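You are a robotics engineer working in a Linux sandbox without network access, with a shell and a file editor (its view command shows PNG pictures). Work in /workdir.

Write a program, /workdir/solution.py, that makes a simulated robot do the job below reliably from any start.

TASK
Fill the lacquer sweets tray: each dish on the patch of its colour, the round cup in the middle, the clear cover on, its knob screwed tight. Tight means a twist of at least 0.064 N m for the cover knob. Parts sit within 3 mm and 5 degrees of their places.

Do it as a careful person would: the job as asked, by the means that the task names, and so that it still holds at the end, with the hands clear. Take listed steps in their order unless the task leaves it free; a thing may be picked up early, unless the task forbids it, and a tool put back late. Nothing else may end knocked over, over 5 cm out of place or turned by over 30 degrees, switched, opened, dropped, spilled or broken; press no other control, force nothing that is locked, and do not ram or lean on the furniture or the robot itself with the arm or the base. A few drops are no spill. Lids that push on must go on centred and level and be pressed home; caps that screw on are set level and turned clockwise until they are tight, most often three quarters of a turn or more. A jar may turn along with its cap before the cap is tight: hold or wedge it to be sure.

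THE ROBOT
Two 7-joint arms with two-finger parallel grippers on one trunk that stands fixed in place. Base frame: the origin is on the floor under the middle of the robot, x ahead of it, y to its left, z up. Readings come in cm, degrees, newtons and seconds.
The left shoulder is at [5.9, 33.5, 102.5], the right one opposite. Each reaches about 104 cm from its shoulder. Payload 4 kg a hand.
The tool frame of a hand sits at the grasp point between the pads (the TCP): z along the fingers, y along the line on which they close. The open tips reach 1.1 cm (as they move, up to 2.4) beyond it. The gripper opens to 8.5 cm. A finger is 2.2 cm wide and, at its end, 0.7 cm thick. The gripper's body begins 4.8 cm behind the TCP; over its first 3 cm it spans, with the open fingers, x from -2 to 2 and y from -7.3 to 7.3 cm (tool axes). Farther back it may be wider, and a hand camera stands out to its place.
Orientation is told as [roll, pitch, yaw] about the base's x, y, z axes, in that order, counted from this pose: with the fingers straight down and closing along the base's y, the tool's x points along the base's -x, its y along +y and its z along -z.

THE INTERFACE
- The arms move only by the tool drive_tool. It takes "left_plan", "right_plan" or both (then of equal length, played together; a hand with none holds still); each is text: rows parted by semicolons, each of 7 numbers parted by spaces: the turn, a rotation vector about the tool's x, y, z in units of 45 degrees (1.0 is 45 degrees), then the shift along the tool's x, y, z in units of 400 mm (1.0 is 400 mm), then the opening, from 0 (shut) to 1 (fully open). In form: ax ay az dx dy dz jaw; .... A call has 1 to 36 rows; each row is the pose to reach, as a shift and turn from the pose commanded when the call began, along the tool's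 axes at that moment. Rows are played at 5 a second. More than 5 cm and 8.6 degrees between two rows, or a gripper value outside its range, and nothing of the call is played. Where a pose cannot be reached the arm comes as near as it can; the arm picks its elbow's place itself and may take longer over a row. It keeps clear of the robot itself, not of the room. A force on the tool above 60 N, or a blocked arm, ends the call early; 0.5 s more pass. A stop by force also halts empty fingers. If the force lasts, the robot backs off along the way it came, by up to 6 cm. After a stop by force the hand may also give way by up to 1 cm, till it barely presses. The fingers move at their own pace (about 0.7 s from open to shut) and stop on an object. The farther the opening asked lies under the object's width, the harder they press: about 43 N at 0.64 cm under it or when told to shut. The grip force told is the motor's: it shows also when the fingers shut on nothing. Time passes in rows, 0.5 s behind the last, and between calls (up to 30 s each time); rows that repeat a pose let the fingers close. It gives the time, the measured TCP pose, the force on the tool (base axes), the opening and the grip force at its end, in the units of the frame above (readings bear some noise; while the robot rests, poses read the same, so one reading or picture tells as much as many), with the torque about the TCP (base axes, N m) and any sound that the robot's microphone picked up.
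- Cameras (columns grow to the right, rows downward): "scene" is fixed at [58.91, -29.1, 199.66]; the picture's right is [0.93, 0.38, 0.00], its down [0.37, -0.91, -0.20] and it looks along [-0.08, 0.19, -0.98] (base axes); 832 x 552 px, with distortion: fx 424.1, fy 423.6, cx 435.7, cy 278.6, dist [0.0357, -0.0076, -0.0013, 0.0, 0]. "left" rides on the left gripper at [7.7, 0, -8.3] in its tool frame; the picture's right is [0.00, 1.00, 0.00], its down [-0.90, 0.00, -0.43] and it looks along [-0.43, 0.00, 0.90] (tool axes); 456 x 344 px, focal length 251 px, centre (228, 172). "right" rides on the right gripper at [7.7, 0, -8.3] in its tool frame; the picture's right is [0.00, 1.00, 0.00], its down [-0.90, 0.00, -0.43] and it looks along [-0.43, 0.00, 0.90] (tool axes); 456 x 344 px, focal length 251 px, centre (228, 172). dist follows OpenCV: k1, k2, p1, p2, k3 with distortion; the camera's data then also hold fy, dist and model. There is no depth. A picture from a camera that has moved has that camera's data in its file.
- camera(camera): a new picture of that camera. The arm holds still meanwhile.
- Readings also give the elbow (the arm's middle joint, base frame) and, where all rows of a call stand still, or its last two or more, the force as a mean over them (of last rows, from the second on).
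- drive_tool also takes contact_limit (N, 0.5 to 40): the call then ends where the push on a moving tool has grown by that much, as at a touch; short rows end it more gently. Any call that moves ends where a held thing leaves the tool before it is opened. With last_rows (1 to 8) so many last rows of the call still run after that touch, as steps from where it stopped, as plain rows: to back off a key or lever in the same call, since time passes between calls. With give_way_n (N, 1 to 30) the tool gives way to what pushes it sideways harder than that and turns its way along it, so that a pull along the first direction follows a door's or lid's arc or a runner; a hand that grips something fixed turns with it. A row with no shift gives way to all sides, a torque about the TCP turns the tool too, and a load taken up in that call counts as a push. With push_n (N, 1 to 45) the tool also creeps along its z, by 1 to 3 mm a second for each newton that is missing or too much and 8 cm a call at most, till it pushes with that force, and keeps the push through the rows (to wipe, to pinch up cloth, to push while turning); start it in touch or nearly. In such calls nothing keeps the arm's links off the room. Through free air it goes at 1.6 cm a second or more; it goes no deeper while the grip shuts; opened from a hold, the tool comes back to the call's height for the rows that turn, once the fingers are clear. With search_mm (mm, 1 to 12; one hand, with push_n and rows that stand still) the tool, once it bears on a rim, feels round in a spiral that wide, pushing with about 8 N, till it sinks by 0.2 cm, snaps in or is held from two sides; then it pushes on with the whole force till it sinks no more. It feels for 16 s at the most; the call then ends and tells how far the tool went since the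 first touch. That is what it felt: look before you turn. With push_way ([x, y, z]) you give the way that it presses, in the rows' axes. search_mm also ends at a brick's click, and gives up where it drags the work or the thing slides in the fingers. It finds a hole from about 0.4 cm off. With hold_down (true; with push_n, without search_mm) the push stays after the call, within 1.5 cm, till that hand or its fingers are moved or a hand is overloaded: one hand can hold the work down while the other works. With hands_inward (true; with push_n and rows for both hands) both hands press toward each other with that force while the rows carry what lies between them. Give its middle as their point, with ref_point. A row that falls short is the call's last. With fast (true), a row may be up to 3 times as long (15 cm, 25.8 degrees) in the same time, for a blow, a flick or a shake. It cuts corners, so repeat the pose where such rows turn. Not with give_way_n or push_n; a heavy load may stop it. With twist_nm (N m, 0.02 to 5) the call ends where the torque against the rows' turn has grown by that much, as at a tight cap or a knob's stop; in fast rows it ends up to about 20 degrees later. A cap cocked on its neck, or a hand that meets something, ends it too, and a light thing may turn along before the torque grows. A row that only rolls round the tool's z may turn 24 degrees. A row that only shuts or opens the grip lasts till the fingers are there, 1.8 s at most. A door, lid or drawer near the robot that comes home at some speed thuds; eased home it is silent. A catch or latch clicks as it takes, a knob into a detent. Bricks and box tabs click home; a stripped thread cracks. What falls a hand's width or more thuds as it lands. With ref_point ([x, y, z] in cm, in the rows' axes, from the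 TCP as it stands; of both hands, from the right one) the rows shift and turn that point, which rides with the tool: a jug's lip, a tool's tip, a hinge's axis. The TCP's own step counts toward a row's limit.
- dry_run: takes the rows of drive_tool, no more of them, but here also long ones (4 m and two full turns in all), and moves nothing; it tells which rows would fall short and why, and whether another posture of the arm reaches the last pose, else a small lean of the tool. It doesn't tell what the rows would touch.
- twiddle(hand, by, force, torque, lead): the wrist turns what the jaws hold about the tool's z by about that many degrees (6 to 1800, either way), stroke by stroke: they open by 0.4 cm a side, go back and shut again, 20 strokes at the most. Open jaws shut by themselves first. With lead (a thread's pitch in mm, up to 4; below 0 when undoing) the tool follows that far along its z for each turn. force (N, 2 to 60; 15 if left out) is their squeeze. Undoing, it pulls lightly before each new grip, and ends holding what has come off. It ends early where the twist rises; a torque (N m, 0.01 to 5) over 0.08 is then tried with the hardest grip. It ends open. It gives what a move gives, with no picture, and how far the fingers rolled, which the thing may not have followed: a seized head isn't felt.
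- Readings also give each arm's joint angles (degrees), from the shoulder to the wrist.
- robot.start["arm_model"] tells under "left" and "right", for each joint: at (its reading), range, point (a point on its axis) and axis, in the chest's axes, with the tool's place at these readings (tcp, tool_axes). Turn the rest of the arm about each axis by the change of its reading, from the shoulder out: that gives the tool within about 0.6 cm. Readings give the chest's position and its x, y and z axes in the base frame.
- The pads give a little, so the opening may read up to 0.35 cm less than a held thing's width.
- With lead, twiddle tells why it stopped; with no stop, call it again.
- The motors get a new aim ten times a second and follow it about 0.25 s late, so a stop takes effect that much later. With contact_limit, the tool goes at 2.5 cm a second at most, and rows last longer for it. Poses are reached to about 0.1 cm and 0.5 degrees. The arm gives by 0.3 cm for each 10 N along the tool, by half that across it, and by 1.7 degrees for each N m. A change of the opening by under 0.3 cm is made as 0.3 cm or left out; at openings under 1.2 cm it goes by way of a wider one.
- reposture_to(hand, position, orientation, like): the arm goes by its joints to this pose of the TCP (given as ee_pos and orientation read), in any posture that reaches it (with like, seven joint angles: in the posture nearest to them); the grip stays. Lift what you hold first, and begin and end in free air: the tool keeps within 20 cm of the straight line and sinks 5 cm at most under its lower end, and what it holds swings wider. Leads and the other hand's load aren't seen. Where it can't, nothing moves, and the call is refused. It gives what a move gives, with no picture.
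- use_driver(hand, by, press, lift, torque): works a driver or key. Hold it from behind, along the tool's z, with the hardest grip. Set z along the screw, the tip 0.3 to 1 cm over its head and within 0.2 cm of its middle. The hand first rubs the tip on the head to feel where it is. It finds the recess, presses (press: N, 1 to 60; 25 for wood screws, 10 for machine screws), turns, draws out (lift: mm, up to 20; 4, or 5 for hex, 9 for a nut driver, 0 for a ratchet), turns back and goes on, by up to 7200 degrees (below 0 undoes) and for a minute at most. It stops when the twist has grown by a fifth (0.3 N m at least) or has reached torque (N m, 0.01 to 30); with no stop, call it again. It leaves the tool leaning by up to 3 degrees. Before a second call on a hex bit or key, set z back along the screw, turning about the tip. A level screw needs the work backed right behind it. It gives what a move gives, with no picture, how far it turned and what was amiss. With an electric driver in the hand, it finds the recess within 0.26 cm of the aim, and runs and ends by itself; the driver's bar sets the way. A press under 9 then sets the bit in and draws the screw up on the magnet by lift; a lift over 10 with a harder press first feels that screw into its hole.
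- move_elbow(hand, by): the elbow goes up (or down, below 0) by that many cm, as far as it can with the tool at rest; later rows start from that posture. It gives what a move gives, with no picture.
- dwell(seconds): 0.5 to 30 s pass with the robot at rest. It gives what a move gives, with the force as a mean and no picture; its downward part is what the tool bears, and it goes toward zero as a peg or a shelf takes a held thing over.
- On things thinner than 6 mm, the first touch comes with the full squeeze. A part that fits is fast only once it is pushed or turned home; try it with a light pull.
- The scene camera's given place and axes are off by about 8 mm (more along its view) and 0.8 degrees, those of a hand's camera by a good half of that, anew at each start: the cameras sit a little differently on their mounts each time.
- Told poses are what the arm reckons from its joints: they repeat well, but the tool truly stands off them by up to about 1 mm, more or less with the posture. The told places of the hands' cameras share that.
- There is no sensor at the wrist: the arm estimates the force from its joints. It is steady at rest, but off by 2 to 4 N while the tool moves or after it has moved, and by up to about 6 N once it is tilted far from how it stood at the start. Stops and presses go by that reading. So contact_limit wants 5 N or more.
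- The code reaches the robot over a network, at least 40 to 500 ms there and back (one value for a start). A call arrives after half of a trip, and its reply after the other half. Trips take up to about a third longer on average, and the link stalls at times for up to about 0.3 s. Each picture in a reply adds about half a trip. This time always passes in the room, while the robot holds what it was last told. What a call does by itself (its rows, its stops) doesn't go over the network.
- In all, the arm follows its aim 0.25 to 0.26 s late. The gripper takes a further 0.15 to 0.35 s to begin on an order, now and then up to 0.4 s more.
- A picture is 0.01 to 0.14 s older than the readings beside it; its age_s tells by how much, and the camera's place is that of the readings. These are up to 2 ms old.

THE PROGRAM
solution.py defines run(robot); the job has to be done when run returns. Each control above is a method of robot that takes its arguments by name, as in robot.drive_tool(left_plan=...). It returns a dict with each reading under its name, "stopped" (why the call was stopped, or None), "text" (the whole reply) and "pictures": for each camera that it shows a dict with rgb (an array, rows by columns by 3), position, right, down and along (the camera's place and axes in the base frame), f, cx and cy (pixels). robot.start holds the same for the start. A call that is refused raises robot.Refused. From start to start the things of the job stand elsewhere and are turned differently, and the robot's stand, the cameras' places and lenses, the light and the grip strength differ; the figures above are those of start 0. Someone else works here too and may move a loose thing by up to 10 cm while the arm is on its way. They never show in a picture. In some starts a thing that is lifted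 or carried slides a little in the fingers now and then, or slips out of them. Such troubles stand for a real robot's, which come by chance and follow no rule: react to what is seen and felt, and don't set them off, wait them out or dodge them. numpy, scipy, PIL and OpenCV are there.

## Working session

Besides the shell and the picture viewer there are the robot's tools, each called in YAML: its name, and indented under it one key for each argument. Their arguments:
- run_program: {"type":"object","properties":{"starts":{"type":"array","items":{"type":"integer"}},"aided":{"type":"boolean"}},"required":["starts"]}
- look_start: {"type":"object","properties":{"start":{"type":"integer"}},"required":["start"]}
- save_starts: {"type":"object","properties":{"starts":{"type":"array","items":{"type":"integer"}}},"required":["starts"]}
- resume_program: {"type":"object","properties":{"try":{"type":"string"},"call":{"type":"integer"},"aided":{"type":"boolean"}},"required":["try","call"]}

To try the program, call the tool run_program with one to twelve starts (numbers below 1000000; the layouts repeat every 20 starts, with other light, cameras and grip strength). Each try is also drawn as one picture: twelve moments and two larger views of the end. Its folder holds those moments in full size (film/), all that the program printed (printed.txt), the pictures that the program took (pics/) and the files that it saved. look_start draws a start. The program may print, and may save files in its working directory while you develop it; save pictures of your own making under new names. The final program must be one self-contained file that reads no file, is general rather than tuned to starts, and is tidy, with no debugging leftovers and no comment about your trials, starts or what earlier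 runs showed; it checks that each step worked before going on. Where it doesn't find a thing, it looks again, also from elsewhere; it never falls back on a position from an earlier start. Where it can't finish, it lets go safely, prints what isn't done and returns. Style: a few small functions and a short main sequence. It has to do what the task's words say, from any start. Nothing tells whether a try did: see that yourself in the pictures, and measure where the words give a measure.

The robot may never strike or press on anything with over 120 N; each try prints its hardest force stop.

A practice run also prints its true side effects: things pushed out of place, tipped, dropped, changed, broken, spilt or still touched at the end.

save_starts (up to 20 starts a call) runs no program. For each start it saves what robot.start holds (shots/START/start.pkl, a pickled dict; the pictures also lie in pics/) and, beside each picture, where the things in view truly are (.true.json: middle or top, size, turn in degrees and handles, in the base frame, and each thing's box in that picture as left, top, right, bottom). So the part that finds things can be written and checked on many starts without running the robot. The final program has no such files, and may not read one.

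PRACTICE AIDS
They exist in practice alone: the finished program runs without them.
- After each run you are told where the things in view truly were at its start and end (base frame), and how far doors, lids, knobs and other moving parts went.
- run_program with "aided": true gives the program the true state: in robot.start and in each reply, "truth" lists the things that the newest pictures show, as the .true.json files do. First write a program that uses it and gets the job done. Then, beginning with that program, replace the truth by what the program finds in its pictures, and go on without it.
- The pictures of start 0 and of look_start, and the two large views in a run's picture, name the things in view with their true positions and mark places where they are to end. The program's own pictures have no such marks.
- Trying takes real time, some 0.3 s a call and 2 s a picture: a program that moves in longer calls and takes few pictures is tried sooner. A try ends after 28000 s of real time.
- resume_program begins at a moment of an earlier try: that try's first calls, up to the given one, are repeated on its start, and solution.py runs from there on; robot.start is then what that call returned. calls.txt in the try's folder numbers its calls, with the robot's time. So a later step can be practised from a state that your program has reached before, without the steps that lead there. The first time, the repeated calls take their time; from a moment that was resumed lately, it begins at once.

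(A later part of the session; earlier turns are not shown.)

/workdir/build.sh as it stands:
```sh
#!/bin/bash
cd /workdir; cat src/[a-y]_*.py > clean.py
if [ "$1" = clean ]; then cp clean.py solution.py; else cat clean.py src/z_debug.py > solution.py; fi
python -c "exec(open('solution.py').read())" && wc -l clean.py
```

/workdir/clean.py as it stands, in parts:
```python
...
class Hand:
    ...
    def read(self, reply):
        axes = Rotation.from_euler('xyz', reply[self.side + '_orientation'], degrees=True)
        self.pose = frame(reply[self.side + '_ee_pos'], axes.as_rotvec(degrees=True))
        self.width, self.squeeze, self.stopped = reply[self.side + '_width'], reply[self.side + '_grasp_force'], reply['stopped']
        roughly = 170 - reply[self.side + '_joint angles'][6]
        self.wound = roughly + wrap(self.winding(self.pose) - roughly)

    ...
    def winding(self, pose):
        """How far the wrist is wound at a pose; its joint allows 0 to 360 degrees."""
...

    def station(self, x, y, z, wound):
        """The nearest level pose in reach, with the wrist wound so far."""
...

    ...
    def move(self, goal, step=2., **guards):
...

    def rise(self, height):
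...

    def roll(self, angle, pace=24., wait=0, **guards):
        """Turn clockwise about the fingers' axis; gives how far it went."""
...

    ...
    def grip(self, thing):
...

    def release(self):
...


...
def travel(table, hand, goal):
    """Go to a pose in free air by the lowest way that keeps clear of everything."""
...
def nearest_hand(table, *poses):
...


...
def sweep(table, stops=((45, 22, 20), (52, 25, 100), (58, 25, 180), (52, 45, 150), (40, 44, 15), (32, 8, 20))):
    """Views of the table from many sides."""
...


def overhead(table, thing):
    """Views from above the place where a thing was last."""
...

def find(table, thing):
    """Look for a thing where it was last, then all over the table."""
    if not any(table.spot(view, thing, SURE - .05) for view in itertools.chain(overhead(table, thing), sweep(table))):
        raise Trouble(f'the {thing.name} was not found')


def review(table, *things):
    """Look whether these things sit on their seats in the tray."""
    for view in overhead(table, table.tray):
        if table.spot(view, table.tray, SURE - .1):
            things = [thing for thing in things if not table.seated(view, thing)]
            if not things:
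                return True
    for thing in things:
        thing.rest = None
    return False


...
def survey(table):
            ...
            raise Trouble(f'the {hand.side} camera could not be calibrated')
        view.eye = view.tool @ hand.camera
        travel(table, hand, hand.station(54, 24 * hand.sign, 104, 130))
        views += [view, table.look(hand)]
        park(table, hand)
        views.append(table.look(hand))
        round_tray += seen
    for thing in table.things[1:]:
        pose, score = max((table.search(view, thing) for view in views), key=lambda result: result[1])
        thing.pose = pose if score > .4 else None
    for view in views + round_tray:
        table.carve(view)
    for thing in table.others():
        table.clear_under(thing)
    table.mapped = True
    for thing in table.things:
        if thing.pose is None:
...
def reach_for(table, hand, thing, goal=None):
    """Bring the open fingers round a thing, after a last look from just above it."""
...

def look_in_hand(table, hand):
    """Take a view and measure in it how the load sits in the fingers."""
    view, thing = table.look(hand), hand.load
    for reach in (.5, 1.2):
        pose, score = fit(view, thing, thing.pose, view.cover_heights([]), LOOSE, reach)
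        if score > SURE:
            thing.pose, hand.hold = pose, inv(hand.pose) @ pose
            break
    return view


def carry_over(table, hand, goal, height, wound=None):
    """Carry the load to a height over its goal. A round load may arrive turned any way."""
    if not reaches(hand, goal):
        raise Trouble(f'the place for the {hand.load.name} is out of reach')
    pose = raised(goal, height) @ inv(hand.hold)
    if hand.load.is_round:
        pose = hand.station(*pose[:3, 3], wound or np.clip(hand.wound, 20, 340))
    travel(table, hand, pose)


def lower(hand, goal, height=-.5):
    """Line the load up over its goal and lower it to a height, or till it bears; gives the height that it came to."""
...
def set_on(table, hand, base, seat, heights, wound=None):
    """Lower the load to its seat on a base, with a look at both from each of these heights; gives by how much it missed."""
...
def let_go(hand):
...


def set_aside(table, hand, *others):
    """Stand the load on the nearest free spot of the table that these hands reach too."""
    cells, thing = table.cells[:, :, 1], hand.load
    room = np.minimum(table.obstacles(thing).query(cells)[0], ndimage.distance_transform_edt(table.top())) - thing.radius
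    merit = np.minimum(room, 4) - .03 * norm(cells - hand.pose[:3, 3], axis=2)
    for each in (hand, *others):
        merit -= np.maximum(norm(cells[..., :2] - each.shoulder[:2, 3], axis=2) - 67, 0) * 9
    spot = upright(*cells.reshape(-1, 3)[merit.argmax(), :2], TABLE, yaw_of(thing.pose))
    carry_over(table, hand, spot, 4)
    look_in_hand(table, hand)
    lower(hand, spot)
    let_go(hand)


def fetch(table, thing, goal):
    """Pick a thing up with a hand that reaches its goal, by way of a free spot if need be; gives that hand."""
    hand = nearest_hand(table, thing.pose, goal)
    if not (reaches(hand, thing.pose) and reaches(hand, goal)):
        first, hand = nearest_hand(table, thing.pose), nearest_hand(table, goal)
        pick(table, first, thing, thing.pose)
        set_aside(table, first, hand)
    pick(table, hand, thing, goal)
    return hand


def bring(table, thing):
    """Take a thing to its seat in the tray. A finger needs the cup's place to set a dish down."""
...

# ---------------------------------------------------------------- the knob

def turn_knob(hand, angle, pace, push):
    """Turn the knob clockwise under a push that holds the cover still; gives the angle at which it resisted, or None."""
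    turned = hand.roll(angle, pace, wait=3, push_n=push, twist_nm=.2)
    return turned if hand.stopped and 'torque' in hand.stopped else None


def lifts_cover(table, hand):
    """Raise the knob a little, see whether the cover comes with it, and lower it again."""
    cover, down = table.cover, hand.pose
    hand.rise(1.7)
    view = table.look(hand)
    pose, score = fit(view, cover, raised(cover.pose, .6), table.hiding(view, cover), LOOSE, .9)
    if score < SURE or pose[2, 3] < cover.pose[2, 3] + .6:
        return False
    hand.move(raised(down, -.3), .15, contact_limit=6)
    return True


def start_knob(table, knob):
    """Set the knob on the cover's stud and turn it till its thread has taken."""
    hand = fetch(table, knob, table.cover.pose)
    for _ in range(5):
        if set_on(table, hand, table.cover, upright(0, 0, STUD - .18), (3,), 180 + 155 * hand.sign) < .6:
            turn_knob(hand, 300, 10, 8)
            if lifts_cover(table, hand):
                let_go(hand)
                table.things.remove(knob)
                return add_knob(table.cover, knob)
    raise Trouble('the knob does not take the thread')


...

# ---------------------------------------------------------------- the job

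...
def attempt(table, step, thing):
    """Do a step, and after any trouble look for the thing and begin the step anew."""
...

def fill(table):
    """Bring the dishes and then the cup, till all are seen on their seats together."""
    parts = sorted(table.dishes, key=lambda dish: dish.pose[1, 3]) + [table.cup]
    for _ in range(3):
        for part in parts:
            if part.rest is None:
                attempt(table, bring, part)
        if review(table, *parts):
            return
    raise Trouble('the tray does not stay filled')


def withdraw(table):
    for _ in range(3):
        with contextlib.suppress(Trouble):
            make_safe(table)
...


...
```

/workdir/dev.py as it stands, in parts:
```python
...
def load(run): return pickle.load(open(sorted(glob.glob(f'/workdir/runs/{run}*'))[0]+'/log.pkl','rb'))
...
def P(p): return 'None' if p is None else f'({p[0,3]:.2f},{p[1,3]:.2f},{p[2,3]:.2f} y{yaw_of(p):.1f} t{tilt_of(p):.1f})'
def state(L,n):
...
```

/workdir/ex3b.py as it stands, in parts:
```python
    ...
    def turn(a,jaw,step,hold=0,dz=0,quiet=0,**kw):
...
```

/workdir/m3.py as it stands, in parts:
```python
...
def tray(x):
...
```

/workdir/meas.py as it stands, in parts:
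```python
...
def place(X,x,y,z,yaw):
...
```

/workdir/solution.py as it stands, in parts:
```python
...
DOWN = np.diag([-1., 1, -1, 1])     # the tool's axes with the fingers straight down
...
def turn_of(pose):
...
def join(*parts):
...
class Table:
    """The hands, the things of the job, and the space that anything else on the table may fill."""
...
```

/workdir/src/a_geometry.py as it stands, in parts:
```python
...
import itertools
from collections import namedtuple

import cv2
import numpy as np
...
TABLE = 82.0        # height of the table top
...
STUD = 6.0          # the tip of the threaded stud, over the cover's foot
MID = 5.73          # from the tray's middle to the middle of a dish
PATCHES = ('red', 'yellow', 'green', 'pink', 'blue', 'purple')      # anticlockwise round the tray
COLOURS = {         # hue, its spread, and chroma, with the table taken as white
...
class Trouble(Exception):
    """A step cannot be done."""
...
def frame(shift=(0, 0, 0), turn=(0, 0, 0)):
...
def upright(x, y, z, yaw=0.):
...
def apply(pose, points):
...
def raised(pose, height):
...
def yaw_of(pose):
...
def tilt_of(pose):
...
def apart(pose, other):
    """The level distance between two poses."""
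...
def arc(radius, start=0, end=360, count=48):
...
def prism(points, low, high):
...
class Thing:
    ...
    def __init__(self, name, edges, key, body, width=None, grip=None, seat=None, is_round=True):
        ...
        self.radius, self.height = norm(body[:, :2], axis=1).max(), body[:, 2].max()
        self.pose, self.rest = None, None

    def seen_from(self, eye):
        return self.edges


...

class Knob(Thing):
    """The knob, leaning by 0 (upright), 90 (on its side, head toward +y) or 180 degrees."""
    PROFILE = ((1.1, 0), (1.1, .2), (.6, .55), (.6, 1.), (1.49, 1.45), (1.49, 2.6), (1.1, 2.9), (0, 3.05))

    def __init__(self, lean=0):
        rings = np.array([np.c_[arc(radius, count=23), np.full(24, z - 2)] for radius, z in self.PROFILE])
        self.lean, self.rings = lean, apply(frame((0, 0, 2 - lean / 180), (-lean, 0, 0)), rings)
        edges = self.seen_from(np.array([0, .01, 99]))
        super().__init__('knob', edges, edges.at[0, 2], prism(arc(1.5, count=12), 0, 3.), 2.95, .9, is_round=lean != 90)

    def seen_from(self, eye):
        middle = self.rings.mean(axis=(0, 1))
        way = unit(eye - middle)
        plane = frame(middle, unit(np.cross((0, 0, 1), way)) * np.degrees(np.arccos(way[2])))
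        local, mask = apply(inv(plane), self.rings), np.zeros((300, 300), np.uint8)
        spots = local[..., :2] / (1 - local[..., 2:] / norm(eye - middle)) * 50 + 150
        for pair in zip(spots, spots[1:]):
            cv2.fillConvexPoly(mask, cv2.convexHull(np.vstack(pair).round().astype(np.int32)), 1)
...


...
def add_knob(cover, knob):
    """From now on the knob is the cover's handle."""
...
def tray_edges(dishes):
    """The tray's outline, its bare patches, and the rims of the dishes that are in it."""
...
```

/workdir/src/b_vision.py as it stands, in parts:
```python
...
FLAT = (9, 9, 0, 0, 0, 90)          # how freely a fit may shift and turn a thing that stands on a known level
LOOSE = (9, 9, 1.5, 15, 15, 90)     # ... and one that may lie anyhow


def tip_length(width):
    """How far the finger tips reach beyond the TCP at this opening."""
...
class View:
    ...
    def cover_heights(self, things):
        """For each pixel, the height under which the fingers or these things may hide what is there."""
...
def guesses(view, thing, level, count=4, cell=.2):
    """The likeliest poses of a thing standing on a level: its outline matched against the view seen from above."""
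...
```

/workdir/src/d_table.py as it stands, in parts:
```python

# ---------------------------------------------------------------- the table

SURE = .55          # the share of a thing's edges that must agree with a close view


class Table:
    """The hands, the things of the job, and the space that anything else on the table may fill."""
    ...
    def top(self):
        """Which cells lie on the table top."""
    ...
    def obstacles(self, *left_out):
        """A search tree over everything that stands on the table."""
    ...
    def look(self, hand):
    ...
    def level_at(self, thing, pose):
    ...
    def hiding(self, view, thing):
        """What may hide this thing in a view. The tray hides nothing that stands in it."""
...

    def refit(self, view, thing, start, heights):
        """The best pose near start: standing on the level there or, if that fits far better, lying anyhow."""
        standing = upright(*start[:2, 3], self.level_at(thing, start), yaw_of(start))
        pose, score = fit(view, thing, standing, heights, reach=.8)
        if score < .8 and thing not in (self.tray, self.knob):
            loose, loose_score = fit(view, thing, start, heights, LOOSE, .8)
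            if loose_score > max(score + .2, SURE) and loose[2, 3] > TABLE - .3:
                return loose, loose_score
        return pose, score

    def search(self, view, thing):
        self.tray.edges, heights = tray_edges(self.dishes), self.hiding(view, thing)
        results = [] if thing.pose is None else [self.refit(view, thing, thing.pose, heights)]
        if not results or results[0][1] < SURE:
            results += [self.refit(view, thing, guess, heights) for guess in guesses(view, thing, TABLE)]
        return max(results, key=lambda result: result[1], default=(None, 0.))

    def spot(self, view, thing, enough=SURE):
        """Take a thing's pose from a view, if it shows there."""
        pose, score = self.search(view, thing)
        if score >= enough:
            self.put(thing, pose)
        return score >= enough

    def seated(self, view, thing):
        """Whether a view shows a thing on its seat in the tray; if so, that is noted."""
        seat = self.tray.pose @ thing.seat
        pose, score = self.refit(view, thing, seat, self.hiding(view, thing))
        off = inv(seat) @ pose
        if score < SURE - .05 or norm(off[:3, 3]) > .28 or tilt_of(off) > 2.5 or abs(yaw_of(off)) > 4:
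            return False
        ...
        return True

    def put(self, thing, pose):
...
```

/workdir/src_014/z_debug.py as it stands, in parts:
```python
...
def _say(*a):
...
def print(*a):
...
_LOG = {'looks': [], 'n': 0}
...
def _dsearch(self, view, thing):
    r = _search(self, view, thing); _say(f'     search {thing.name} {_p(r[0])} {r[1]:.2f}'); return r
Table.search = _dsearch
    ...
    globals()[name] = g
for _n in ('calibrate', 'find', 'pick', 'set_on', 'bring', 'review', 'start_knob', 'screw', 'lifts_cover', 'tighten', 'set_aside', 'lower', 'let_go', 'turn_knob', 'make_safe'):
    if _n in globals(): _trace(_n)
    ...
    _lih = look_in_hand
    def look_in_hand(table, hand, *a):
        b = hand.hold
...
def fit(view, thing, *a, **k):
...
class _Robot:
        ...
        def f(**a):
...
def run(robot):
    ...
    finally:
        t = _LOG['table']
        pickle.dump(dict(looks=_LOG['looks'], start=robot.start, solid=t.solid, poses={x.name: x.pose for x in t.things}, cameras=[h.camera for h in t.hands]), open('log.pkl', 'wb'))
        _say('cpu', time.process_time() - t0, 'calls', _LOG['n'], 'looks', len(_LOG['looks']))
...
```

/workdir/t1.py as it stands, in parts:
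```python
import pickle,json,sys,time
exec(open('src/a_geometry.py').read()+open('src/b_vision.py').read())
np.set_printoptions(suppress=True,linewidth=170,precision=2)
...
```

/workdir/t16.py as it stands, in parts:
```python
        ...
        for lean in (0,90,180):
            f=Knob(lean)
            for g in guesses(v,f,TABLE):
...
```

```bash
cd /workdir && python - <<'EOF'
def sub(f, a, b):
    s=open(f).read(); assert s.count(a)==1,(f,a,s.count(a)); open(f,'w').write(s.replace(a,b))
def between(f,a,b,new):
    s=open(f).read(); i=s.index(a); j=s.index(b,i) if b else len(s); open(f,'w').write(s[:i]+new+s[j:])
A,B,C,D,E,F=('src/'+x+'.py' for x in ('a_geometry','b_vision','c_hand','d_table','e_travel','f_job'))
between(A,'class Knob','    def seen_from(self, eye):\n        middle','''class Knob(Thing):
    """The knob's outline is its silhouette, which serves also when it has fallen over."""
    PROFILE = ((1.1, 0), (1.1, .2), (.6, .55), (.6, 1.), (1.49, 1.45), (1.49, 2.6), (1.1, 2.9), (0, 3.05))

    def __init__(self):
        super().__init__('knob', None, None, prism(arc(1.5, count=12), 0, 3.), 2.95, .9)
        self.lay(0)

    def lay(self, lean):
        """Take it to stand upright (0), lie with its head toward +y (90), or stand on its head (180)."""
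        rings = np.array([np.c_[arc(radius, count=23), np.full(24, z - 2)] for radius, z in self.PROFILE])
        self.lean, self.is_round, self.rings = lean, lean != 90, apply(frame((0, 0, 2 - lean / 180), (-lean, 0, 0)), rings)
        self.edges = self.seen_from(np.array([0, .01, 99]))
        self.key = self.edges.at[0, 2]
        return self

''')
sub(B,"""LOOSE = (9, 9, 1.5, 15, 15, 90)     # ... and one that may lie anyhow
""","""HELD = (9, 9, 1.5, .3, .3, 90)      # ... one that may have slid between the pads
LOOSE = (9, 9, 1.5, 15, 15, 90)     # ... and one that may lie anyhow
""")
sub(C,"""        roughly = 170""","""        self.twist = reply[self.side + '_wrist_torque'][2]
        roughly = 170""")
between(D,'    def refit','    def seated','''    def refit(self, view, thing, start, heights):
        """The best pose near start: standing on the level there or, if that fits far better, lying anyhow."""
        standing = upright(*start[:2, 3], self.level_at(thing, start), yaw_of(start))
        pose, score = fit(view, thing, standing, heights, reach=.8)
        if score < .8 and thing not in (self.tray, self.knob) and thing.pose is not None and apart(start, thing.pose) < 15:
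            loose, loose_score = fit(view, thing, start, heights, LOOSE, .8)
            if loose_score > max(score + .2, SURE) and loose[2, 3] > TABLE - .3:
                return loose, loose_score
        return pose, score

    def search(self, view, thing):
        """The best pose and its score: near the last pose, else on the table, else on top of something."""
        self.tray.edges, heights = tray_edges(self.dishes), self.hiding(view, thing)
        best = (None, 0.) if thing.pose is None else self.refit(view, thing, thing.pose, heights)
        for level in (TABLE,) if thing.pose is None else (TABLE, TABLE + 2.5):
            if best[1] < thing.sure:
                best = max([best] + [self.refit(view, thing, guess, heights) for guess in guesses(view, thing, level)], key=itemgetter(1))
        return best

    def spot(self, view, thing, enough=SURE):
        """Take a thing's pose from a view, if it shows there; gives its score, or 0."""
        if thing is self.knob:
            thing.lay(max((0, 90, 180), key=lambda lean: self.search(view, thing.lay(lean))[1]))
        pose, score = self.search(view, thing)
        if score < enough:
            return 0.
        self.put(thing, pose)
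        return score

''')
sub(A,"from collections import namedtuple\n","from collections import namedtuple\nfrom operator import itemgetter\n")
sub(A,"""        self.pose, self.rest = None, None
""","""        self.pose, self.rest, self.sure = None, None, SURE if self.radius > 6 else SURE + .2
""")
sub(D,"""SURE = .55          # the share of a thing's edges that must agree with a close view


""","""
""")
sub(D,"# ---------------------------------------------------------------- the table\n\n\n","# ---------------------------------------------------------------- the table\n\n")
sub(A,"PATCHES = (","SURE = .55          # the share of a thing's edges that must agree with a close view\nPATCHES = (")
between(E,'def find','def review','''def find(table, thing):
    """Look for a thing where it was last, then all over the table, till it is seen for sure or no view is left."""
    best = 0.
    for view in itertools.chain(overhead(table, thing), sweep(table)):
        best = table.spot(view, thing, max(best, SURE - .1)) or best
        if best >= thing.sure:
            break
    if not best:
        raise Trouble(f'the {thing.name} was not found')


''')
sub(E,"key=lambda result: result[1])","key=itemgetter(1))")
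between(F,'def look_in_hand','def carry_over','''def look_in_hand(table, hand):
    """Take a view and measure in it how the load sits in the fingers. A tilt must earn its place."""
    view, thing = table.look(hand), hand.load
    fits = [fit(view, thing, thing.pose, view.cover_heights([]), freedom, reach) for freedom in (HELD, LOOSE) for reach in (.15, .5, 1.2)]
    pose, score = max(fits, key=lambda result: result[1] - .04 * tilt_of(inv(thing.pose) @ result[0]))
    if score > SURE - .05:
        thing.pose, hand.hold = pose, inv(hand.pose) @ pose
    return view


''')
between(F,'def set_aside','def fetch','''def free_spot(table, thing, hands, margin=4, near=30, far=67):
    """A spot of the table close to a thing, with a margin round it, that these hands reach."""
    cells = table.cells[:, :, 1]
    room = np.minimum(table.obstacles(thing).query(cells)[0] - thing.radius, margin)
    merit = room - 3 * np.maximum(thing.radius + 3 - ndimage.distance_transform_edt(table.top()), 0)
    merit -= .03 * norm(cells - thing.pose[:3, 3], axis=2)
    for hand in hands:
        distance = norm(cells[..., :2] - hand.shoulder[:2, 3], axis=2)
        merit -= 9 * np.abs(distance - np.clip(distance, near, far))
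    return upright(*cells.reshape(-1, 3)[merit.argmax(), :2], TABLE, yaw_of(thing.pose))


def set_down(table, hand, spot, wound=None):
    carry_over(table, hand, spot, 4, wound)
    look_in_hand(table, hand)
    lower(hand, spot)
    let_go(hand)


def set_aside(table, hand, *others):
    set_down(table, hand, free_spot(table, hand.load, (hand, *others)))


''')
between(F,'def turn_knob','def lifts_cover','''def turn_over(table, hand):
    """Lay the fallen knob at a free spot, take it anew with a leaning hand, and lean the other way by a quarter turn."""
    knob = hand.load
    spot = hand.station(*free_spot(table, knob, [hand], 12, 46, 56)[:3, 3], 180 - 40 * hand.sign)
    set_down(table, hand, spot @ upright(0, 0, 0, 90), hand.winding(spot))
    leaning = lambda lean, height: frame((0, 0, height), (0, lean, 0)) @ upright(0, 0, tip_length(knob.width) - .5)
    travel(table, hand, spot @ leaning(0, 7))
    hand.move(spot @ leaning(-28, 5))
    hand.move(spot @ leaning(-28, 1.45), .3, contact_limit=7)
    hand.grip(knob)
    hand.move(spot @ leaning(-28, 3.4))
    hand.move(spot @ leaning(62, 3.4))
    hand.move(spot @ leaning(62, 1.3), .12, contact_limit=6)
    hand.release()
    hand.move(spot @ leaning(62, 7))
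    hand.move(spot @ leaning(0, 9))
    knob.pose = spot


''')
between(F,'def start_knob','# ---------------------------------------------------------------- the job','''def fetch_upright(table, knob):
    for _ in range(4):
        hand = fetch(table, knob, table.cover.pose)
        if knob.lean == 0:
            return hand
        turn_over(table, hand)
    raise Trouble('the knob does not stay upright')


def start_knob(table, knob):
    """Set the knob on the cover's stud and turn it till its thread has taken."""
    hand = fetch_upright(table, knob)
    for _ in range(5):
        if set_on(table, hand, table.cover, upright(0, 0, STUD - .18), (3,), 180 + 155 * hand.sign) < .6:
            hand.roll(300, 10, wait=3, push_n=8)
            if lifts_cover(table, hand):
                let_go(hand)
                table.things.remove(knob)
                return add_knob(table.cover, knob)
    raise Trouble('the knob does not take the thread')


def stroke(hand, cover, angle):
    """Wind back by whole flutes, and turn the knob clockwise under a push that holds the cover still.
    Gives the twist that the knob bears at the end: what the wrist loses when the fingers open."""
    hand.roll(-30 * round(((180 - hand.wound) * hand.sign + 150) / 30) - 10)
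    hand.move(raised(upright(*cover.pose[:3, 3], yaw_of(hand.pose)), cover.grip + tip_length(cover.width)))
    hand.roll(10)       # takes up the wrist's own friction
    hand.grip(cover)
    hand.roll(angle, 12, wait=3, push_n=10, twist_nm=.25)
    if hand.stopped:
        hand.roll(8, 2, wait=3, push_n=10)
    borne = hand.twist
    hand.release()
    return borne - hand.twist


def screw(table, cover, strokes=3):
    """Turn the knob for so many strokes, or till it has been firm twice running; gives the twist that it bore both times."""
    hand, twists = nearest_hand(table, cover.pose), [0.]
    reach_for(table, hand, cover)
    while len(twists) <= strokes and min(twists[-2:]) < FIRM:
        twists.append(stroke(hand, cover, 20 if twists[-1] >= FIRM else 300))
    hand.rise(5)
    return min(twists[-2:])


def tighten(table, cover):
    if not review(table, cover):
        close(table, cover)
    twist = screw(table, cover, 16)
    if twist < FIRM:
        raise Trouble('the knob does not come tight')
    if not review(table, cover):
        raise Trouble('the cover has come off its seat')
    return twist


''')
sub(F,"# ---------------------------------------------------------------- the knob\n\n","# ---------------------------------------------------------------- the knob\n\nFIRM = .13          # N m: twice the twist that counts as tight\n\n\n")
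sub(F,"def withdraw",'''def close(table, cover):
    """Put the cover on the filled tray. If it has fallen on the tray, take it off first."""
    if apart(cover.pose, table.tray.pose) < 2 * cover.radius:
        set_aside(table, fetch(table, cover, cover.pose))
    fill(table)
    bring(table, cover)


def withdraw''')
sub(F,"""        fill(table)
        attempt(table, bring, table.cover)
        attempt(table, tighten, table.cover)
        print('Done: the tray is filled and covered, and the knob is tight.')""","""        attempt(table, close, table.cover)
        twist = attempt(table, tighten, table.cover)
        print(f'Done: the tray is filled and covered, and the knob bore a twist of {twist:.2f} N m.')""")
sub('src/z_debug.py',"'turn_knob', ","'stroke', 'turn_over', 'close', ")
sub('src/z_debug.py',"""_say(f'     search {thing.name} ""","""_say(f'     search {thing.name}{getattr(thing, "lean", "")} """)
sub('t15.py','Knob(lean)','Knob().lay(lean)'); sub('t16.py','Knob(lean)','Knob().lay(lean)')
EOF
./build.sh; cat > t17.py <<'EOF'
from dev import *
L=load('014_start21')
for n in (267,269,340,357):
    t,v,k=state(L,n); t.spot(v,t.tray,.4); out=[]
    for th in (*t.dishes,t.cup):
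        seat=t.tray.pose@th.seat; p,s=t.refit(v,th,seat,t.hiding(v,th)); out.append(f'{th.name[:3]} {P(inv(seat)@p)} {s:.2f}')
    print(n,*out)
for run in ('012','014_start21','014_start24'):
  L=load(run)
  for k in L['looks']:
    if not k['load']: continue
    t,v,k=state(L,k['n']); d=[x for x in t.things if x.name==k['load']][0]; H=v.cover_heights([])
    h=k['hold']; start=k['hand']@upright(*h[:3,3],yaw_of(h))
    fits=[fit(v,d,start,H,fr,r) for fr in (HELD,LOOSE) for r in (.15,.5,1.2)]
    i=max(range(6),key=lambda i:fits[i][1]-.04*tilt_of(inv(start)@fits[i][0]))
    print(run[:3],k['n'],d.name[:4],P(h),'->',P(inv(k['hand'])@fits[i][0]),i,np.round([f[1] for f in fits],2))
EOF
python t17.py
```

```text
1033 clean.py
267 red (-0.07,-0.03,0.00 y0.8 t0.0) 0.98 yel (0.01,-0.03,0.00 y-0.2 t0.0) 0.98 gre (-0.02,-0.04,0.00 y-0.0 t0.0) 0.94 pin (0.02,-0.07,0.00 y-0.6 t0.0) 0.97 blu (0.02,0.00,0.00 y0.2 t0.0) 0.94 pur (0.02,0.01,0.00 y0.1 t0.0) 0.96 cup (0.02,0.03,0.00 y0.0 t0.0) 0.92
269 red (-0.06,-0.02,0.00 y0.6 t0.0) 0.93 yel (0.00,-0.02,0.00 y-0.2 t0.0) 0.98 gre (-0.02,-0.04,0.00 y-0.2 t0.0) 0.94 pin (0.02,-0.07,0.00 y-0.6 t0.0) 0.99 blu (0.02,-0.00,0.00 y0.2 t0.0) 0.94 pur (0.02,0.01,0.00 y0.3 t0.0) 0.98 cup (-0.00,0.02,0.00 y0.0 t0.0) 0.90
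340 red (-0.09,-0.05,0.00 y-0.0 t0.0) 1.00 yel (-0.02,-0.03,0.00 y-0.2 t0.0) 1.00 gre (-0.03,-0.04,0.00 y-0.0 t0.0) 1.00 pin (0.04,-0.06,0.00 y-0.5 t0.0) 1.00 blu (-0.01,0.02,0.00 y-0.0 t0.0) 0.97 pur (-0.03,0.03,0.00 y-0.1 t0.0) 0.79 cup (0.00,0.04,0.00 y-0.0 t0.0) 0.93
357 red (-0.07,-0.05,0.00 y0.3 t0.0) 0.94 yel (-0.01,-0.03,0.00 y-0.3 t0.0) 1.00 gre (-0.03,-0.03,0.00 y-0.2 t0.0) 0.99 pin (0.04,-0.06,0.00 y-0.8 t0.0) 1.00 blu (-0.00,0.02,0.00 y-0.1 t0.0) 1.00 pur (0.01,0.03,0.00 y-0.9 t0.0) 0.74 cup (0.01,0.01,0.00 y0.0 t0.0) 0.91
012 43 purp (0.01,-0.07,-3.49 y89.6 t0.2) -> (0.09,-0.08,-3.56 y90.0 t0.0) 1 [0.95 0.95 0.95 0.98 0.98 0.98]
012 68 gree (0.01,0.10,-3.54 y90.1 t0.4) -> (0.19,0.06,-3.63 y90.2 t0.0) 2 [1. 1. 1. 1. 1. 1.]
012 79 gree (0.22,0.07,-3.65 y90.2 t0.2) -> (0.42,0.08,-4.01 y87.8 t0.6) 4 [0.98 0.98 0.98 1.   1.   1.  ]
012 95 gree (0.46,0.08,-4.04 y87.8 t0.7) -> (0.43,0.05,-4.32 y87.8 t0.0) 0 [1. 1. 1. 1. 1. 1.]
012 114 red  (-0.03,-0.00,-3.58 y-89.8 t0.1) -> (-0.03,-0.11,-3.51 y-90.6 t0.0) 0 [0.95 0.95 0.95 0.95 0.95 0.95]
012 124 red  (-0.06,-0.11,-3.49 y-90.7 t0.3) -> (-0.52,-0.07,-3.49 y-93.8 t1.7) 4 [0.88 0.91 0.91 0.98 0.98 0.98]
012 140 pink (0.07,0.05,-3.61 y90.1 t0.4) -> (0.09,-0.08,-3.67 y90.1 t0.0) 2 [0.93 0.93 0.93 0.93 0.91 0.91]
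012 143 pink (0.09,-0.10,-3.68 y90.0 t0.6) -> (0.09,-0.12,-3.64 y89.9 t0.0) 1 [0.91 0.93 0.93 0.93 0.93 0.91]
012 145 pink (0.09,-0.10,-3.68 y90.0 t0.6) -> (0.09,-0.08,-3.70 y90.0 t0.0) 2 [0.93 0.93 0.95 0.93 0.91 0.91]
012 147 pink (0.10,-0.10,-3.70 y90.0 t0.4) -> (0.07,-0.09,-3.70 y90.0 t0.0) 1 [0.91 0.93 0.91 0.93 0.91 0.91]
012 149 pink (0.10,-0.10,-3.70 y90.0 t0.4) -> (0.09,-0.11,-3.66 y90.1 t0.0) 2 [0.95 0.93 0.95 0.98 0.95 0.98]
012 173 blue (-0.01,0.05,-3.61 y-89.7 t0.2) -> (0.27,0.05,-3.69 y-88.6 t0.0) 0 [0.98 0.98 0.98 0.98 0.98 0.98]
012 195 yell (0.05,0.00,-3.55 y-90.0 t0.1) -> (0.06,-0.06,-3.67 y-90.0 t0.0) 1 [0.93 0.93 0.93 0.95 0.95 0.95]
012 198 yell (0.00,-0.03,-3.61 y-90.1 t0.8) -> (0.08,-0.06,-3.74 y-90.0 t0.0) 0 [0.93 0.93 0.9  0.9  0.93 0.9 ]
012 200 yell (0.00,-0.03,-3.61 y-90.1 t0.8) -> (0.03,-0.08,-3.58 y-90.1 t0.0) 1 [1. 1. 1. 1. 1. 1.]
012 202 yell (0.00,-0.03,-3.61 y-90.1 t0.8) -> (-0.10,0.01,-3.53 y-90.2 t1.5) 4 [0.83 0.86 0.86 0.98 0.98 0.98]
012 204 yell (0.00,-0.01,-3.63 y-90.1 t1.0) -> (0.09,-0.10,-3.69 y-89.9 t0.0) 0 [0.93 0.93 0.93 0.93 0.93 0.93]
012 206 yell (0.00,-0.01,-3.63 y-90.1 t1.0) -> (-0.40,0.01,-3.52 y-92.3 t1.8) 3 [0.84 0.84 0.84 0.98 0.98 0.95]
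012 208 yell (-0.27,-0.01,-3.64 y-92.1 t1.2) -> (-0.37,-0.04,-3.56 y-92.3 t1.5) 3 [0.79 0.81 0.79 0.9  0.88 0.88]
012 210 yell (-0.27,-0.01,-3.64 y-92.1 t1.2) -> (-0.46,0.02,-3.49 y-92.3 t2.1) 3 [0.86 0.86 0.86 0.98 0.98 0.98]
012 212 yell (-0.29,0.01,-3.63 y-92.1 t1.4) -> (-0.18,-0.08,-3.70 y-92.1 t0.0) 0 [0.77 0.77 0.77 0.79 0.77 0.77]
012 214 yell (-0.29,0.01,-3.63 y-92.1 t1.4) -> (-0.66,0.03,-3.45 y-93.9 t2.3) 5 [0.84 0.84 0.84 0.93 0.93 0.95]
012 216 yell (-0.48,0.02,-3.60 y-93.6 t1.7) -> (-0.37,-0.07,-3.74 y-93.7 t0.0) 0 [0.79 0.79 0.77 0.81 0.76 0.79]
012 218 yell (-0.48,0.02,-3.60 y-93.6 t1.7) -> (-0.53,0.00,-3.58 y-93.7 t1.2) 5 [0.95 0.95 0.95 1.   0.98 1.  ]
012 252 yell (0.06,-0.04,-3.61 y-90.1 t0.4) -> (0.04,-0.05,-3.73 y-89.5 t0.0) 2 [0.98 0.98 0.98 0.98 0.98 0.98]
012 254 yell (0.03,-0.01,-3.70 y-89.6 t0.9) -> (-0.01,-0.05,-3.70 y-89.5 t0.4) 4 [0.88 0.88 0.88 0.93 0.93 0.9 ]
012 256 yell (0.03,-0.01,-3.70 y-89.6 t0.9) -> (0.01,-0.06,-3.70 y-89.6 t0.0) 0 [0.98 0.98 0.98 0.95 0.95 0.95]
012 258 yell (-0.01,-0.03,-3.67 y-89.6 t0.7) -> (0.05,-0.06,-3.73 y-89.6 t0.1) 3 [0.86 0.86 0.86 0.88 0.88 0.86]
012 260 yell (-0.01,-0.03,-3.67 y-89.6 t0.7) -> (0.03,-0.05,-3.73 y-89.5 t0.0) 0 [0.98 0.95 0.95 0.95 0.93 0.93]
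012 262 yell (0.01,-0.02,-3.70 y-89.5 t0.7) -> (0.05,-0.04,-3.72 y-89.5 t0.0) 2 [0.88 0.88 0.88 0.88 0.88 0.88]
012 264 yell (0.01,-0.02,-3.70 y-89.5 t0.7) -> (0.04,-0.06,-3.70 y-89.5 t0.0) 2 [0.95 0.95 0.95 0.98 0.98 0.98]
012 266 yell (0.02,-0.02,-3.67 y-89.5 t0.9) -> (0.44,-0.09,-3.97 y-86.6 t0.0) 0 [0.93 0.9  0.93 0.9  0.9  0.9 ]
012 268 yell (0.02,-0.02,-3.67 y-89.5 t0.9) -> (0.19,0.01,-3.78 y-86.9 t1.5) 4 [0.88 0.86 0.88 0.93 0.95 0.95]
012 271 yell (0.27,0.00,-3.85 y-86.7 t1.0) -> (0.31,-0.03,-3.90 y-86.8 t1.0) 3 [0.84 0.86 0.88 0.93 0.91 0.88]
012 273 yell (0.27,0.00,-3.85 y-86.7 t1.0) -> (0.38,-0.07,-3.84 y-86.3 t0.1) 1 [0.98 0.98 0.98 1.   1.   1.  ]
012 289 yell (-0.06,-0.03,-3.51 y-90.0 t0.3) -> (-0.08,-0.01,-3.42 y-90.5 t0.0) 1 [0.98 1.   1.   0.98 0.98 0.98]
012 310 cup (-0.04,-0.11,-5.15 y0.2 t0.1) -> (0.04,0.06,-5.21 y0.2 t0.0) 0 [0.78 0.78 0.78 0.78 0.78 0.8 ]
012 330 knob (0.02,0.01,-3.52 y14.8 t0.1) -> (-0.10,0.03,-3.47 y14.8 t0.0) 0 [0.66 0.66 0.66 0.65 0.67 0.65]
012 340 knob (-0.18,-0.01,-3.26 y14.8 t0.5) -> (-0.12,0.05,-3.22 y14.8 t0.0) 0 [0.58 0.58 0.58 0.6  0.61 0.55]
012 370 cove (-0.02,-0.04,-8.98 y149.9 t0.1) -> (0.02,0.04,-9.06 y149.9 t0.2) 0 [0.88 0.88 0.87 0.85 0.86 0.87]
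014 44 purp (0.04,0.06,-3.57 y89.9 t0.0) -> (0.04,-0.01,-3.62 y89.5 t0.5) 3 [0.98 0.98 0.98 1.   1.   1.  ]
014 47 purp (0.09,-0.01,-3.65 y89.4 t0.9) -> (0.01,-0.00,-3.59 y89.4 t0.0) 1 [0.95 0.95 0.95 0.98 0.98 0.98]
014 64 gree (-0.01,0.02,-3.56 y89.8 t0.0) -> (-0.02,0.01,-3.58 y89.8 t0.0) 1 [1. 1. 1. 1. 1. 1.]
014 67 gree (0.05,0.01,-3.63 y89.7 t0.7) -> (-0.04,0.01,-3.56 y89.5 t0.0) 0 [1. 1. 1. 1. 1. 1.]
014 85 pink (0.03,-0.01,-3.60 y90.0 t0.3) -> (-0.01,-0.02,-3.61 y88.9 t0.6) 4 [0.98 0.98 0.98 1.   1.   0.98]
014 88 pink (0.07,-0.02,-3.68 y88.8 t1.1) -> (-0.02,-0.00,-3.59 y88.9 t0.0) 2 [1. 1. 1. 1. 1. 1.]
014 103 red  (-0.04,-0.06,-3.53 y-90.2 t0.3) -> (0.00,0.00,-3.61 y-89.9 t0.0) 2 [0.97 0.97 0.97 0.97 0.97 0.97]
014 106 red  (0.04,-0.01,-3.64 y-89.8 t0.4) -> (-0.01,0.00,-3.59 y-89.9 t0.0) 1 [0.95 0.95 0.95 0.95 0.95 0.95]
014 126 blue (0.03,-0.01,-3.58 y-90.0 t0.2) -> (0.04,0.01,-3.62 y-90.1 t0.0) 2 [0.98 0.98 0.98 0.95 0.98 0.98]
014 129 blue (0.69,-0.06,-4.12 y-88.5 t6.7) -> (0.04,-0.00,-3.62 y-89.8 t0.0) 1 [0.98 0.98 0.98 0.98 0.98 1.  ]
014 135 blue (1.03,-0.07,-4.32 y-87.3 t11.0) -> (0.04,0.00,-3.62 y-90.0 t0.0) 1 [0.95 0.98 0.95 0.5  0.98 0.98]
014 138 blue (0.18,-0.01,-3.74 y-89.7 t1.6) -> (0.03,-0.00,-3.61 y-89.8 t0.0) 1 [0.98 0.98 0.98 1.   1.   1.  ]
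014 144 blue (0.92,-0.13,-4.27 y-87.0 t9.1) -> (0.05,-0.00,-3.64 y-90.0 t0.0) 2 [0.98 0.98 0.98 0.52 1.   1.  ]
014 147 blue (0.14,-0.02,-3.71 y-89.8 t0.9) -> (0.02,-0.00,-3.61 y-89.8 t0.0) 2 [1. 1. 1. 1. 1. 1.]
014 153 blue (1.05,-0.09,-4.32 y-86.5 t11.3) -> (0.04,-0.00,-3.63 y-90.0 t0.0) 1 [0.48 1.   1.   0.52 1.   1.  ]
014 156 blue (0.14,-0.01,-3.71 y-89.7 t1.0) -> (0.03,0.00,-3.62 y-89.9 t0.0) 1 [1. 1. 1. 1. 1. 1.]
014 173 yell (0.04,0.07,-3.60 y-90.0 t0.1) -> (0.05,-0.01,-3.65 y-89.6 t0.0) 0 [1.   1.   1.   0.98 0.98 0.98]
014 176 yell (0.10,0.00,-3.70 y-89.3 t0.9) -> (0.04,0.00,-3.64 y-89.5 t0.0) 1 [1. 1. 1. 1. 1. 1.]
014 194 cup (0.05,-0.03,-5.16 y0.4 t0.1) -> (0.03,0.01,-5.17 y0.4 t0.0) 2 [0.87 0.86 0.89 0.87 0.87 0.87]
014 197 cup (0.06,0.02,-5.19 y0.4 t0.3) -> (0.03,0.01,-5.16 y0.4 t0.0) 2 [1. 1. 1. 1. 1. 1.]
014 214 knob (-0.01,-0.06,-3.53 y0.0 t0.1) -> (0.04,0.01,-3.51 y-0.0 t0.0) 1 [0.7  0.7  0.7  0.71 0.69 0.66]
014 220 knob (0.04,-0.02,-3.56 y-0.0 t1.7) -> (-0.13,0.05,-3.21 y-0.0 t0.0) 0 [0.8  0.8  0.8  0.9  0.87 0.78]
014 258 cove (0.01,-0.00,-8.95 y-105.2 t0.3) -> (0.01,0.00,-8.91 y-105.2 t0.5) 3 [0.74 0.74 0.56 0.76 0.66 0.69]
014 261 cove (0.01,-0.06,-8.72 y-105.2 t1.3) -> (0.02,-0.04,-8.75 y-105.2 t1.3) 5 [0.5  0.49 0.49 0.57 0.57 0.59]
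014 68 yell (-0.02,0.03,-3.56 y-90.1 t0.1) -> (-0.00,0.02,-3.61 y-90.4 t0.0) 0 [1.   1.   1.   0.98 0.98 0.98]
014 71 yell (0.01,0.02,-3.62 y-90.3 t0.1) -> (-0.01,0.03,-3.58 y-90.2 t0.0) 0 [1.   1.   1.   0.98 0.98 0.98]
014 87 purp (0.02,0.00,-3.55 y90.0 t0.0) -> (0.06,0.02,-3.59 y89.5 t0.0) 1 [0.98 0.98 0.98 0.98 0.98 0.98]
014 90 purp (0.13,0.01,-3.65 y89.3 t1.0) -> (0.07,0.02,-3.59 y89.5 t0.0) 0 [0.93 0.93 0.93 0.93 0.93 0.93]
014 110 gree (0.03,0.01,-3.58 y-90.0 t0.2) -> (0.04,-0.01,-3.64 y-89.4 t0.0) 1 [0.98 0.98 0.98 0.98 0.98 0.98]
014 130 gree (0.06,0.05,-3.58 y89.7 t0.2) -> (0.05,0.02,-3.60 y89.2 t0.0) 2 [0.98 0.98 0.98 0.98 0.98 0.98]
014 133 gree (0.11,0.02,-3.65 y89.1 t0.7) -> (0.06,0.03,-3.61 y89.4 t0.0) 1 [1.   1.   1.   1.   1.   0.98]
014 160 red  (-0.04,-0.04,-3.57 y90.3 t0.1) -> (0.04,0.03,-3.66 y90.0 t0.0) 2 [0.98 0.98 0.98 1.   1.   1.  ]
014 163 red  (0.03,0.00,-3.65 y90.0 t0.7) -> (0.06,0.02,-3.67 y90.0 t0.3) 3 [0.98 0.98 0.98 1.   1.   1.  ]
014 179 pink (-0.10,-0.02,-3.62 y-90.1 t0.0) -> (-0.04,0.02,-3.65 y-90.6 t0.0) 1 [0.95 0.95 0.93 0.98 0.98 0.95]
014 182 pink (0.00,0.05,-3.67 y-90.5 t1.0) -> (-0.06,0.03,-3.62 y-90.6 t0.1) 1 [1. 1. 1. 1. 1. 1.]
014 199 blue (-0.03,-0.08,-3.55 y89.9 t0.1) -> (0.21,0.03,-3.65 y88.1 t0.0) 2 [0.98 1.   1.   1.   1.   1.  ]
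014 202 blue (0.26,0.01,-3.68 y88.0 t0.9) -> (0.19,0.03,-3.62 y87.8 t0.0) 2 [0.98 0.98 0.98 0.98 0.98 0.95]
014 208 blue (1.19,0.06,-4.34 y85.1 t10.4) -> (0.22,0.03,-3.66 y88.2 t0.0) 2 [0.98 0.98 0.98 0.49 0.98 0.98]
014 211 blue (0.28,0.02,-3.71 y88.1 t0.8) -> (0.19,0.02,-3.62 y87.9 t0.0) 1 [0.98 1.   1.   1.   0.98 0.98]
014 217 blue (1.19,0.04,-4.32 y85.0 t11.1) -> (0.23,0.03,-3.67 y88.2 t0.0) 2 [0.98 0.98 0.98 0.49 1.   1.  ]
014 220 blue (0.32,0.02,-3.74 y88.0 t1.1) -> (0.43,0.02,-3.92 y85.9 t0.0) 0 [0.98 0.98 0.98 1.   1.   1.  ]
014 239 cup (-0.08,0.04,-5.15 y0.3 t0.2) -> (-0.02,-0.00,-5.19 y0.3 t0.0) 1 [0.73 0.73 0.73 0.73 0.73 0.73]
014 257 cup (-0.01,0.06,-5.21 y-45.2 t0.2) -> (0.03,0.03,-5.27 y-45.2 t0.0) 0 [0.86 0.86 0.86 0.86 0.86 0.86]
014 260 cup (0.00,0.03,-5.25 y-45.2 t0.2) -> (0.01,0.02,-5.24 y-45.2 t0.0) 0 [1. 1. 1. 1. 1. 1.]
```

```bash
cd /workdir && python - <<'EOF'
def sub(f, a, b):
    s=open(f).read(); assert s.count(a)==1,(f,a,s.count(a)); open(f,'w').write(s.replace(a,b))
F='src/f_job.py'
sub(F,"""    if not review(table, cover):
        close(table, cover)
    twist""","""    parts = (*table.dishes, table.cup, cover)
    if not review(table, *parts):
        close(table, cover)
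    twist""")
sub(F,"""    if not review(table, cover):
        raise Trouble('the cover has come off its seat')""","""    if not review(table, *parts):
        raise Trouble('a part has come off its seat')""")
EOF
./build.sh
cat > mkresume.py <<'EOF'
# usage: mkresume.py RUN LOOK BODYFILE ; state is that noted just before look LOOK
from dev import *
import base64,zlib,os
os.system('./build.sh')
run,n,body=sys.argv[1],int(sys.argv[2]),open(sys.argv[3]).read()
L=load(run); k=[x for x in L['looks'] if x['n']>=n][0]
st={a:b for a,b in L['start'].items() if a!='pictures'}; st['pictures']={s:{a:b for a,b in p.items() if a!='rgb'} for s,p in L['start']['pictures'].items()}
S=dict(start=st,poses=k['poses'],rests=k['rests'],solid=L['solid'],cameras=L['cameras'])
blob=base64.b64encode(zlib.compress(pickle.dumps(S))).decode()
open('solution.py','a').write(f'''
import base64, zlib
def _run(robot):
    S = pickle.loads(zlib.decompress(base64.b64decode("{blob}")))
    now, robot.start = robot.start, S['start']
    table = Table(robot)
    for x in table.things: x.pose, x.rest = S['poses'].get(x.name), S['rests'].get(x.name)
    if 'knob' not in S['poses']: add_knob(table.cover, table.knob); table.things.remove(table.knob)
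    table.solid, table.mapped = S['solid'], True
    for h, c in zip(table.hands, S['cameras']):
        h.read(now); h.camera, h.aim, h.opening = c, h.pose, min(8.5, h.width)
    _LOG['start'] = S['start']
    body(table, robot)
{body}
''')
EOF
sed -i "s/start=robot.start, solid/start=_LOG.get('start', robot.start), solid/" src/z_debug.py
cat > b1.py <<'EOF'
def body(table, robot):
    hand = table.hands[1]
    travel(table, hand, hand.station(56, -15, 97, 200))
    leaning = lambda lean, height: frame((0, 0, height), (0, lean, 0)) @ upright(0, 0, tip_length(3) - .5)
    for off in (0, 40, 70, -40):
      for bearing in (20,):
        for d in (38, 44, 50, 54, 58, 62):
            x, y = hand.shoulder[:2, 3] + d * np.array([np.cos(np.radians(bearing)), np.sin(np.radians(bearing))])
            spot = hand.station(x, y, TABLE, 180 - off * hand.sign)
            steps = [inv(hand.aim) @ spot @ leaning(a, h) for a, h in ((0, 7), (-28, 1.45), (0, 3.4), (30, 3.4), (62, 1.5), (62, 7), (0, 9))]
            plan = ';'.join(' '.join(f'{v:.5f}' for v in (*(DOWN[:3, :3] @ turn_of(s) / 45), *(DOWN[:3, :3] @ s[:3, 3] / 40), .4)) for s in steps)
            try: r = robot.dry_run(right_plan=plan)['text']
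            except robot.Refused as e: r = str(e)
            _say(off, bearing, d, r[:400].replace('\n', ' | '))
EOF
python mkresume.py 014_start24 283 b1.py; sed -n 279,284p runs/014_start24/calls.txt | cut -c1-150
```

```text
1034 clean.py
1034 clean.py
279 644.9 s drive_tool
280 646.6 s drive_tool
281 648.1 s drive_tool
282 650.0 s drive_tool
283 650.5 s camera
284 652.9 s drive_tool
```

resume_program:
  try: "014_start24"
  call: 281

```text
start 24: the program ran to its end; ended at 664 s after 25 calls; force stops 0; side effects: none; picture: runs/016_start24/film.png
truly, at the start (base frame, cm): lacquer sweets tray middle [60.7, 12.6, 83.0], turned -89.0 degrees; red sweets dish middle [68.0, 28.5, 83.5], turned -2.0 degrees; yellow sweets dish middle [54.4, 44.2, 83.5], turned 65.0 degrees; green sweets dish middle [69.2, -3.5, 83.5], turned 180.0 degrees; pink sweets dish middle [55.5, 29.5, 83.5], turned 33.0 degrees; blue sweets dish middle [68.8, 41.5, 83.5], turned 131.0 degrees; purple sweets dish middle [54.0, -5.1, 83.5], turned -111.0 degrees; round sweets cup middle [66.9, -12.0, 84.2], turned 136.0 degrees; clear tray cover middle [57.6, -35.0, 85.0], turned 131.0 degrees; cover knob middle [58.2, -14.7, 83.5], turned -75.0 degrees; lime middle [78.0, -37.0, 84.0], turned -80.0 degrees; pestle middle [78.0, 25.0, 90.0], turned -90.0 degrees
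truly, at the end (base frame, cm): lacquer sweets tray middle [61.1, 12.6, 83.0], turned -86.0 degrees; red sweets dish middle [66.7, 12.9, 84.3], turned -87.0 degrees; yellow sweets dish middle [63.6, 17.7, 84.3], turned -26.0 degrees; green sweets dish middle [58.0, 17.2, 84.3], turned 34.0 degrees; pink sweets dish middle [55.4, 12.2, 84.3], turned 93.0 degrees; blue sweets dish middle [58.7, 7.4, 84.3], turned 154.0 degrees; purple sweets dish middle [64.3, 7.8, 84.3], turned -146.0 degrees; round sweets cup middle [61.1, 12.5, 85.0], turned 158.0 degrees; clear tray cover middle [57.6, -35.0, 85.0], turned 131.0 degrees; cover knob middle [52.4, -22.3, 83.4], turned 63.0 degrees; sponge middle [80.0, -28.0, 83.6]; perilla bunch middle [82.2, -13.5, 83.6], turned -90.0 degrees; mint bunch middle [82.2, -7.0, 83.6], turned -90.0 degrees; lime middle [78.0, -37.0, 84.0], turned -80.0 degrees; kumquat middle [86.0, -37.0, 83.4], turned -93.0 degrees; stone mortar middle [83.0, 13.0, 86.3], turned -90.0 degrees
truly, parts that move: citrus press ram slides from 0 (shut) to 70 (open) mm: 0 at the start, 0 to 0 on the way, 0 at the end
```

```bash
cd /workdir && cat runs/016_start24/debug.txt | cut -c1-420
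```

```text
  1 t653.0 r n20 (56.03,-15.01,96.98 y-179.8 t0.1) w200 j7 -9.6 jaw 2.04 0.1 F[-0.2, 0.8, -1.3] Tz 0.02   
0 20 38 right hand would fall short: row 5, 6, 7 (row 5: joint 4 at its end (1 is at the shoulder); short by 2.7 cm and 32.0 degrees; another posture of the arm reaches the last pose)
0 20 44 right hand would fall short: row 5, 6, 7 (row 5: joint 4 at its end (1 is at the shoulder); short by 1.9 cm and 22.0 degrees; another posture of the arm reaches the last pose)
0 20 50 right hand would fall short: row 5, 6 (row 5: joint 4 at its end (1 is at the shoulder); short by 0.8 cm and 10.0 degrees; another posture of the arm reaches the last pose)
0 20 54 every row is in reach
0 20 58 every row is in reach
0 20 62 right hand would fall short: row 2, 3 (row 2: the arm is stretched; short by 2.0 cm and 10.0 degrees; another posture of the arm reaches the last pose)
40 20 38 right hand would fall short: row 5, 6 (row 5: joint 4, 7 at its end (1 is at the shoulder); short by 1.0 cm and 12.0 degrees; another posture of the arm reaches the last pose)
40 20 44 every row is in reach
40 20 50 every row is in reach
40 20 54 every row is in reach
40 20 58 every row is in reach
40 20 62 right hand would fall short: row 2 (row 2: joint 4, 6 at its end (1 is at the shoulder); short by 0.6 cm and 3.0 degrees; another posture of the arm reaches the last pose)
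70 20 38 every row is in reach
70 20 44 every row is in reach
70 20 50 every row is in reach
70 20 54 every row is in reach
70 20 58 every row is in reach
70 20 62 every row is in reach
-40 20 38 every row is in reach
-40 20 44 every row is in reach
-40 20 50 every row is in reach
-40 20 54 every row is in reach
-40 20 58 every row is in reach
-40 20 62 right hand would fall short: row 2 (row 2: joint 4, 6 at its end (1 is at the shoulder); short by 0.7 cm and 4.0 degrees; another posture of the arm reaches the last pose)
cpu 0.08422906499999994 calls 1 looks 0
tray (61.07,12.53,82.00 y3.6 t0.0)
red dish (66.71,12.92,82.80 y3.2 t0.0)
yellow dish (63.59,17.70,82.80 y63.9 t0.0)
green dish (57.95,17.19,82.80 y123.5 t0.0)
pink dish (55.39,12.19,82.80 y-176.9 t0.0)
blue dish (58.61,7.38,82.80 y-116.3 t0.0)
purple dish (64.36,7.80,82.80 y-55.8 t0.0)
cup (61.10,12.48,82.80 y3.6 t0.0)
cover (57.65,-34.83,82.00 y0.0 t0.0)
knob (57.91,-23.15,88.00 y-9.2 t0.4)
```

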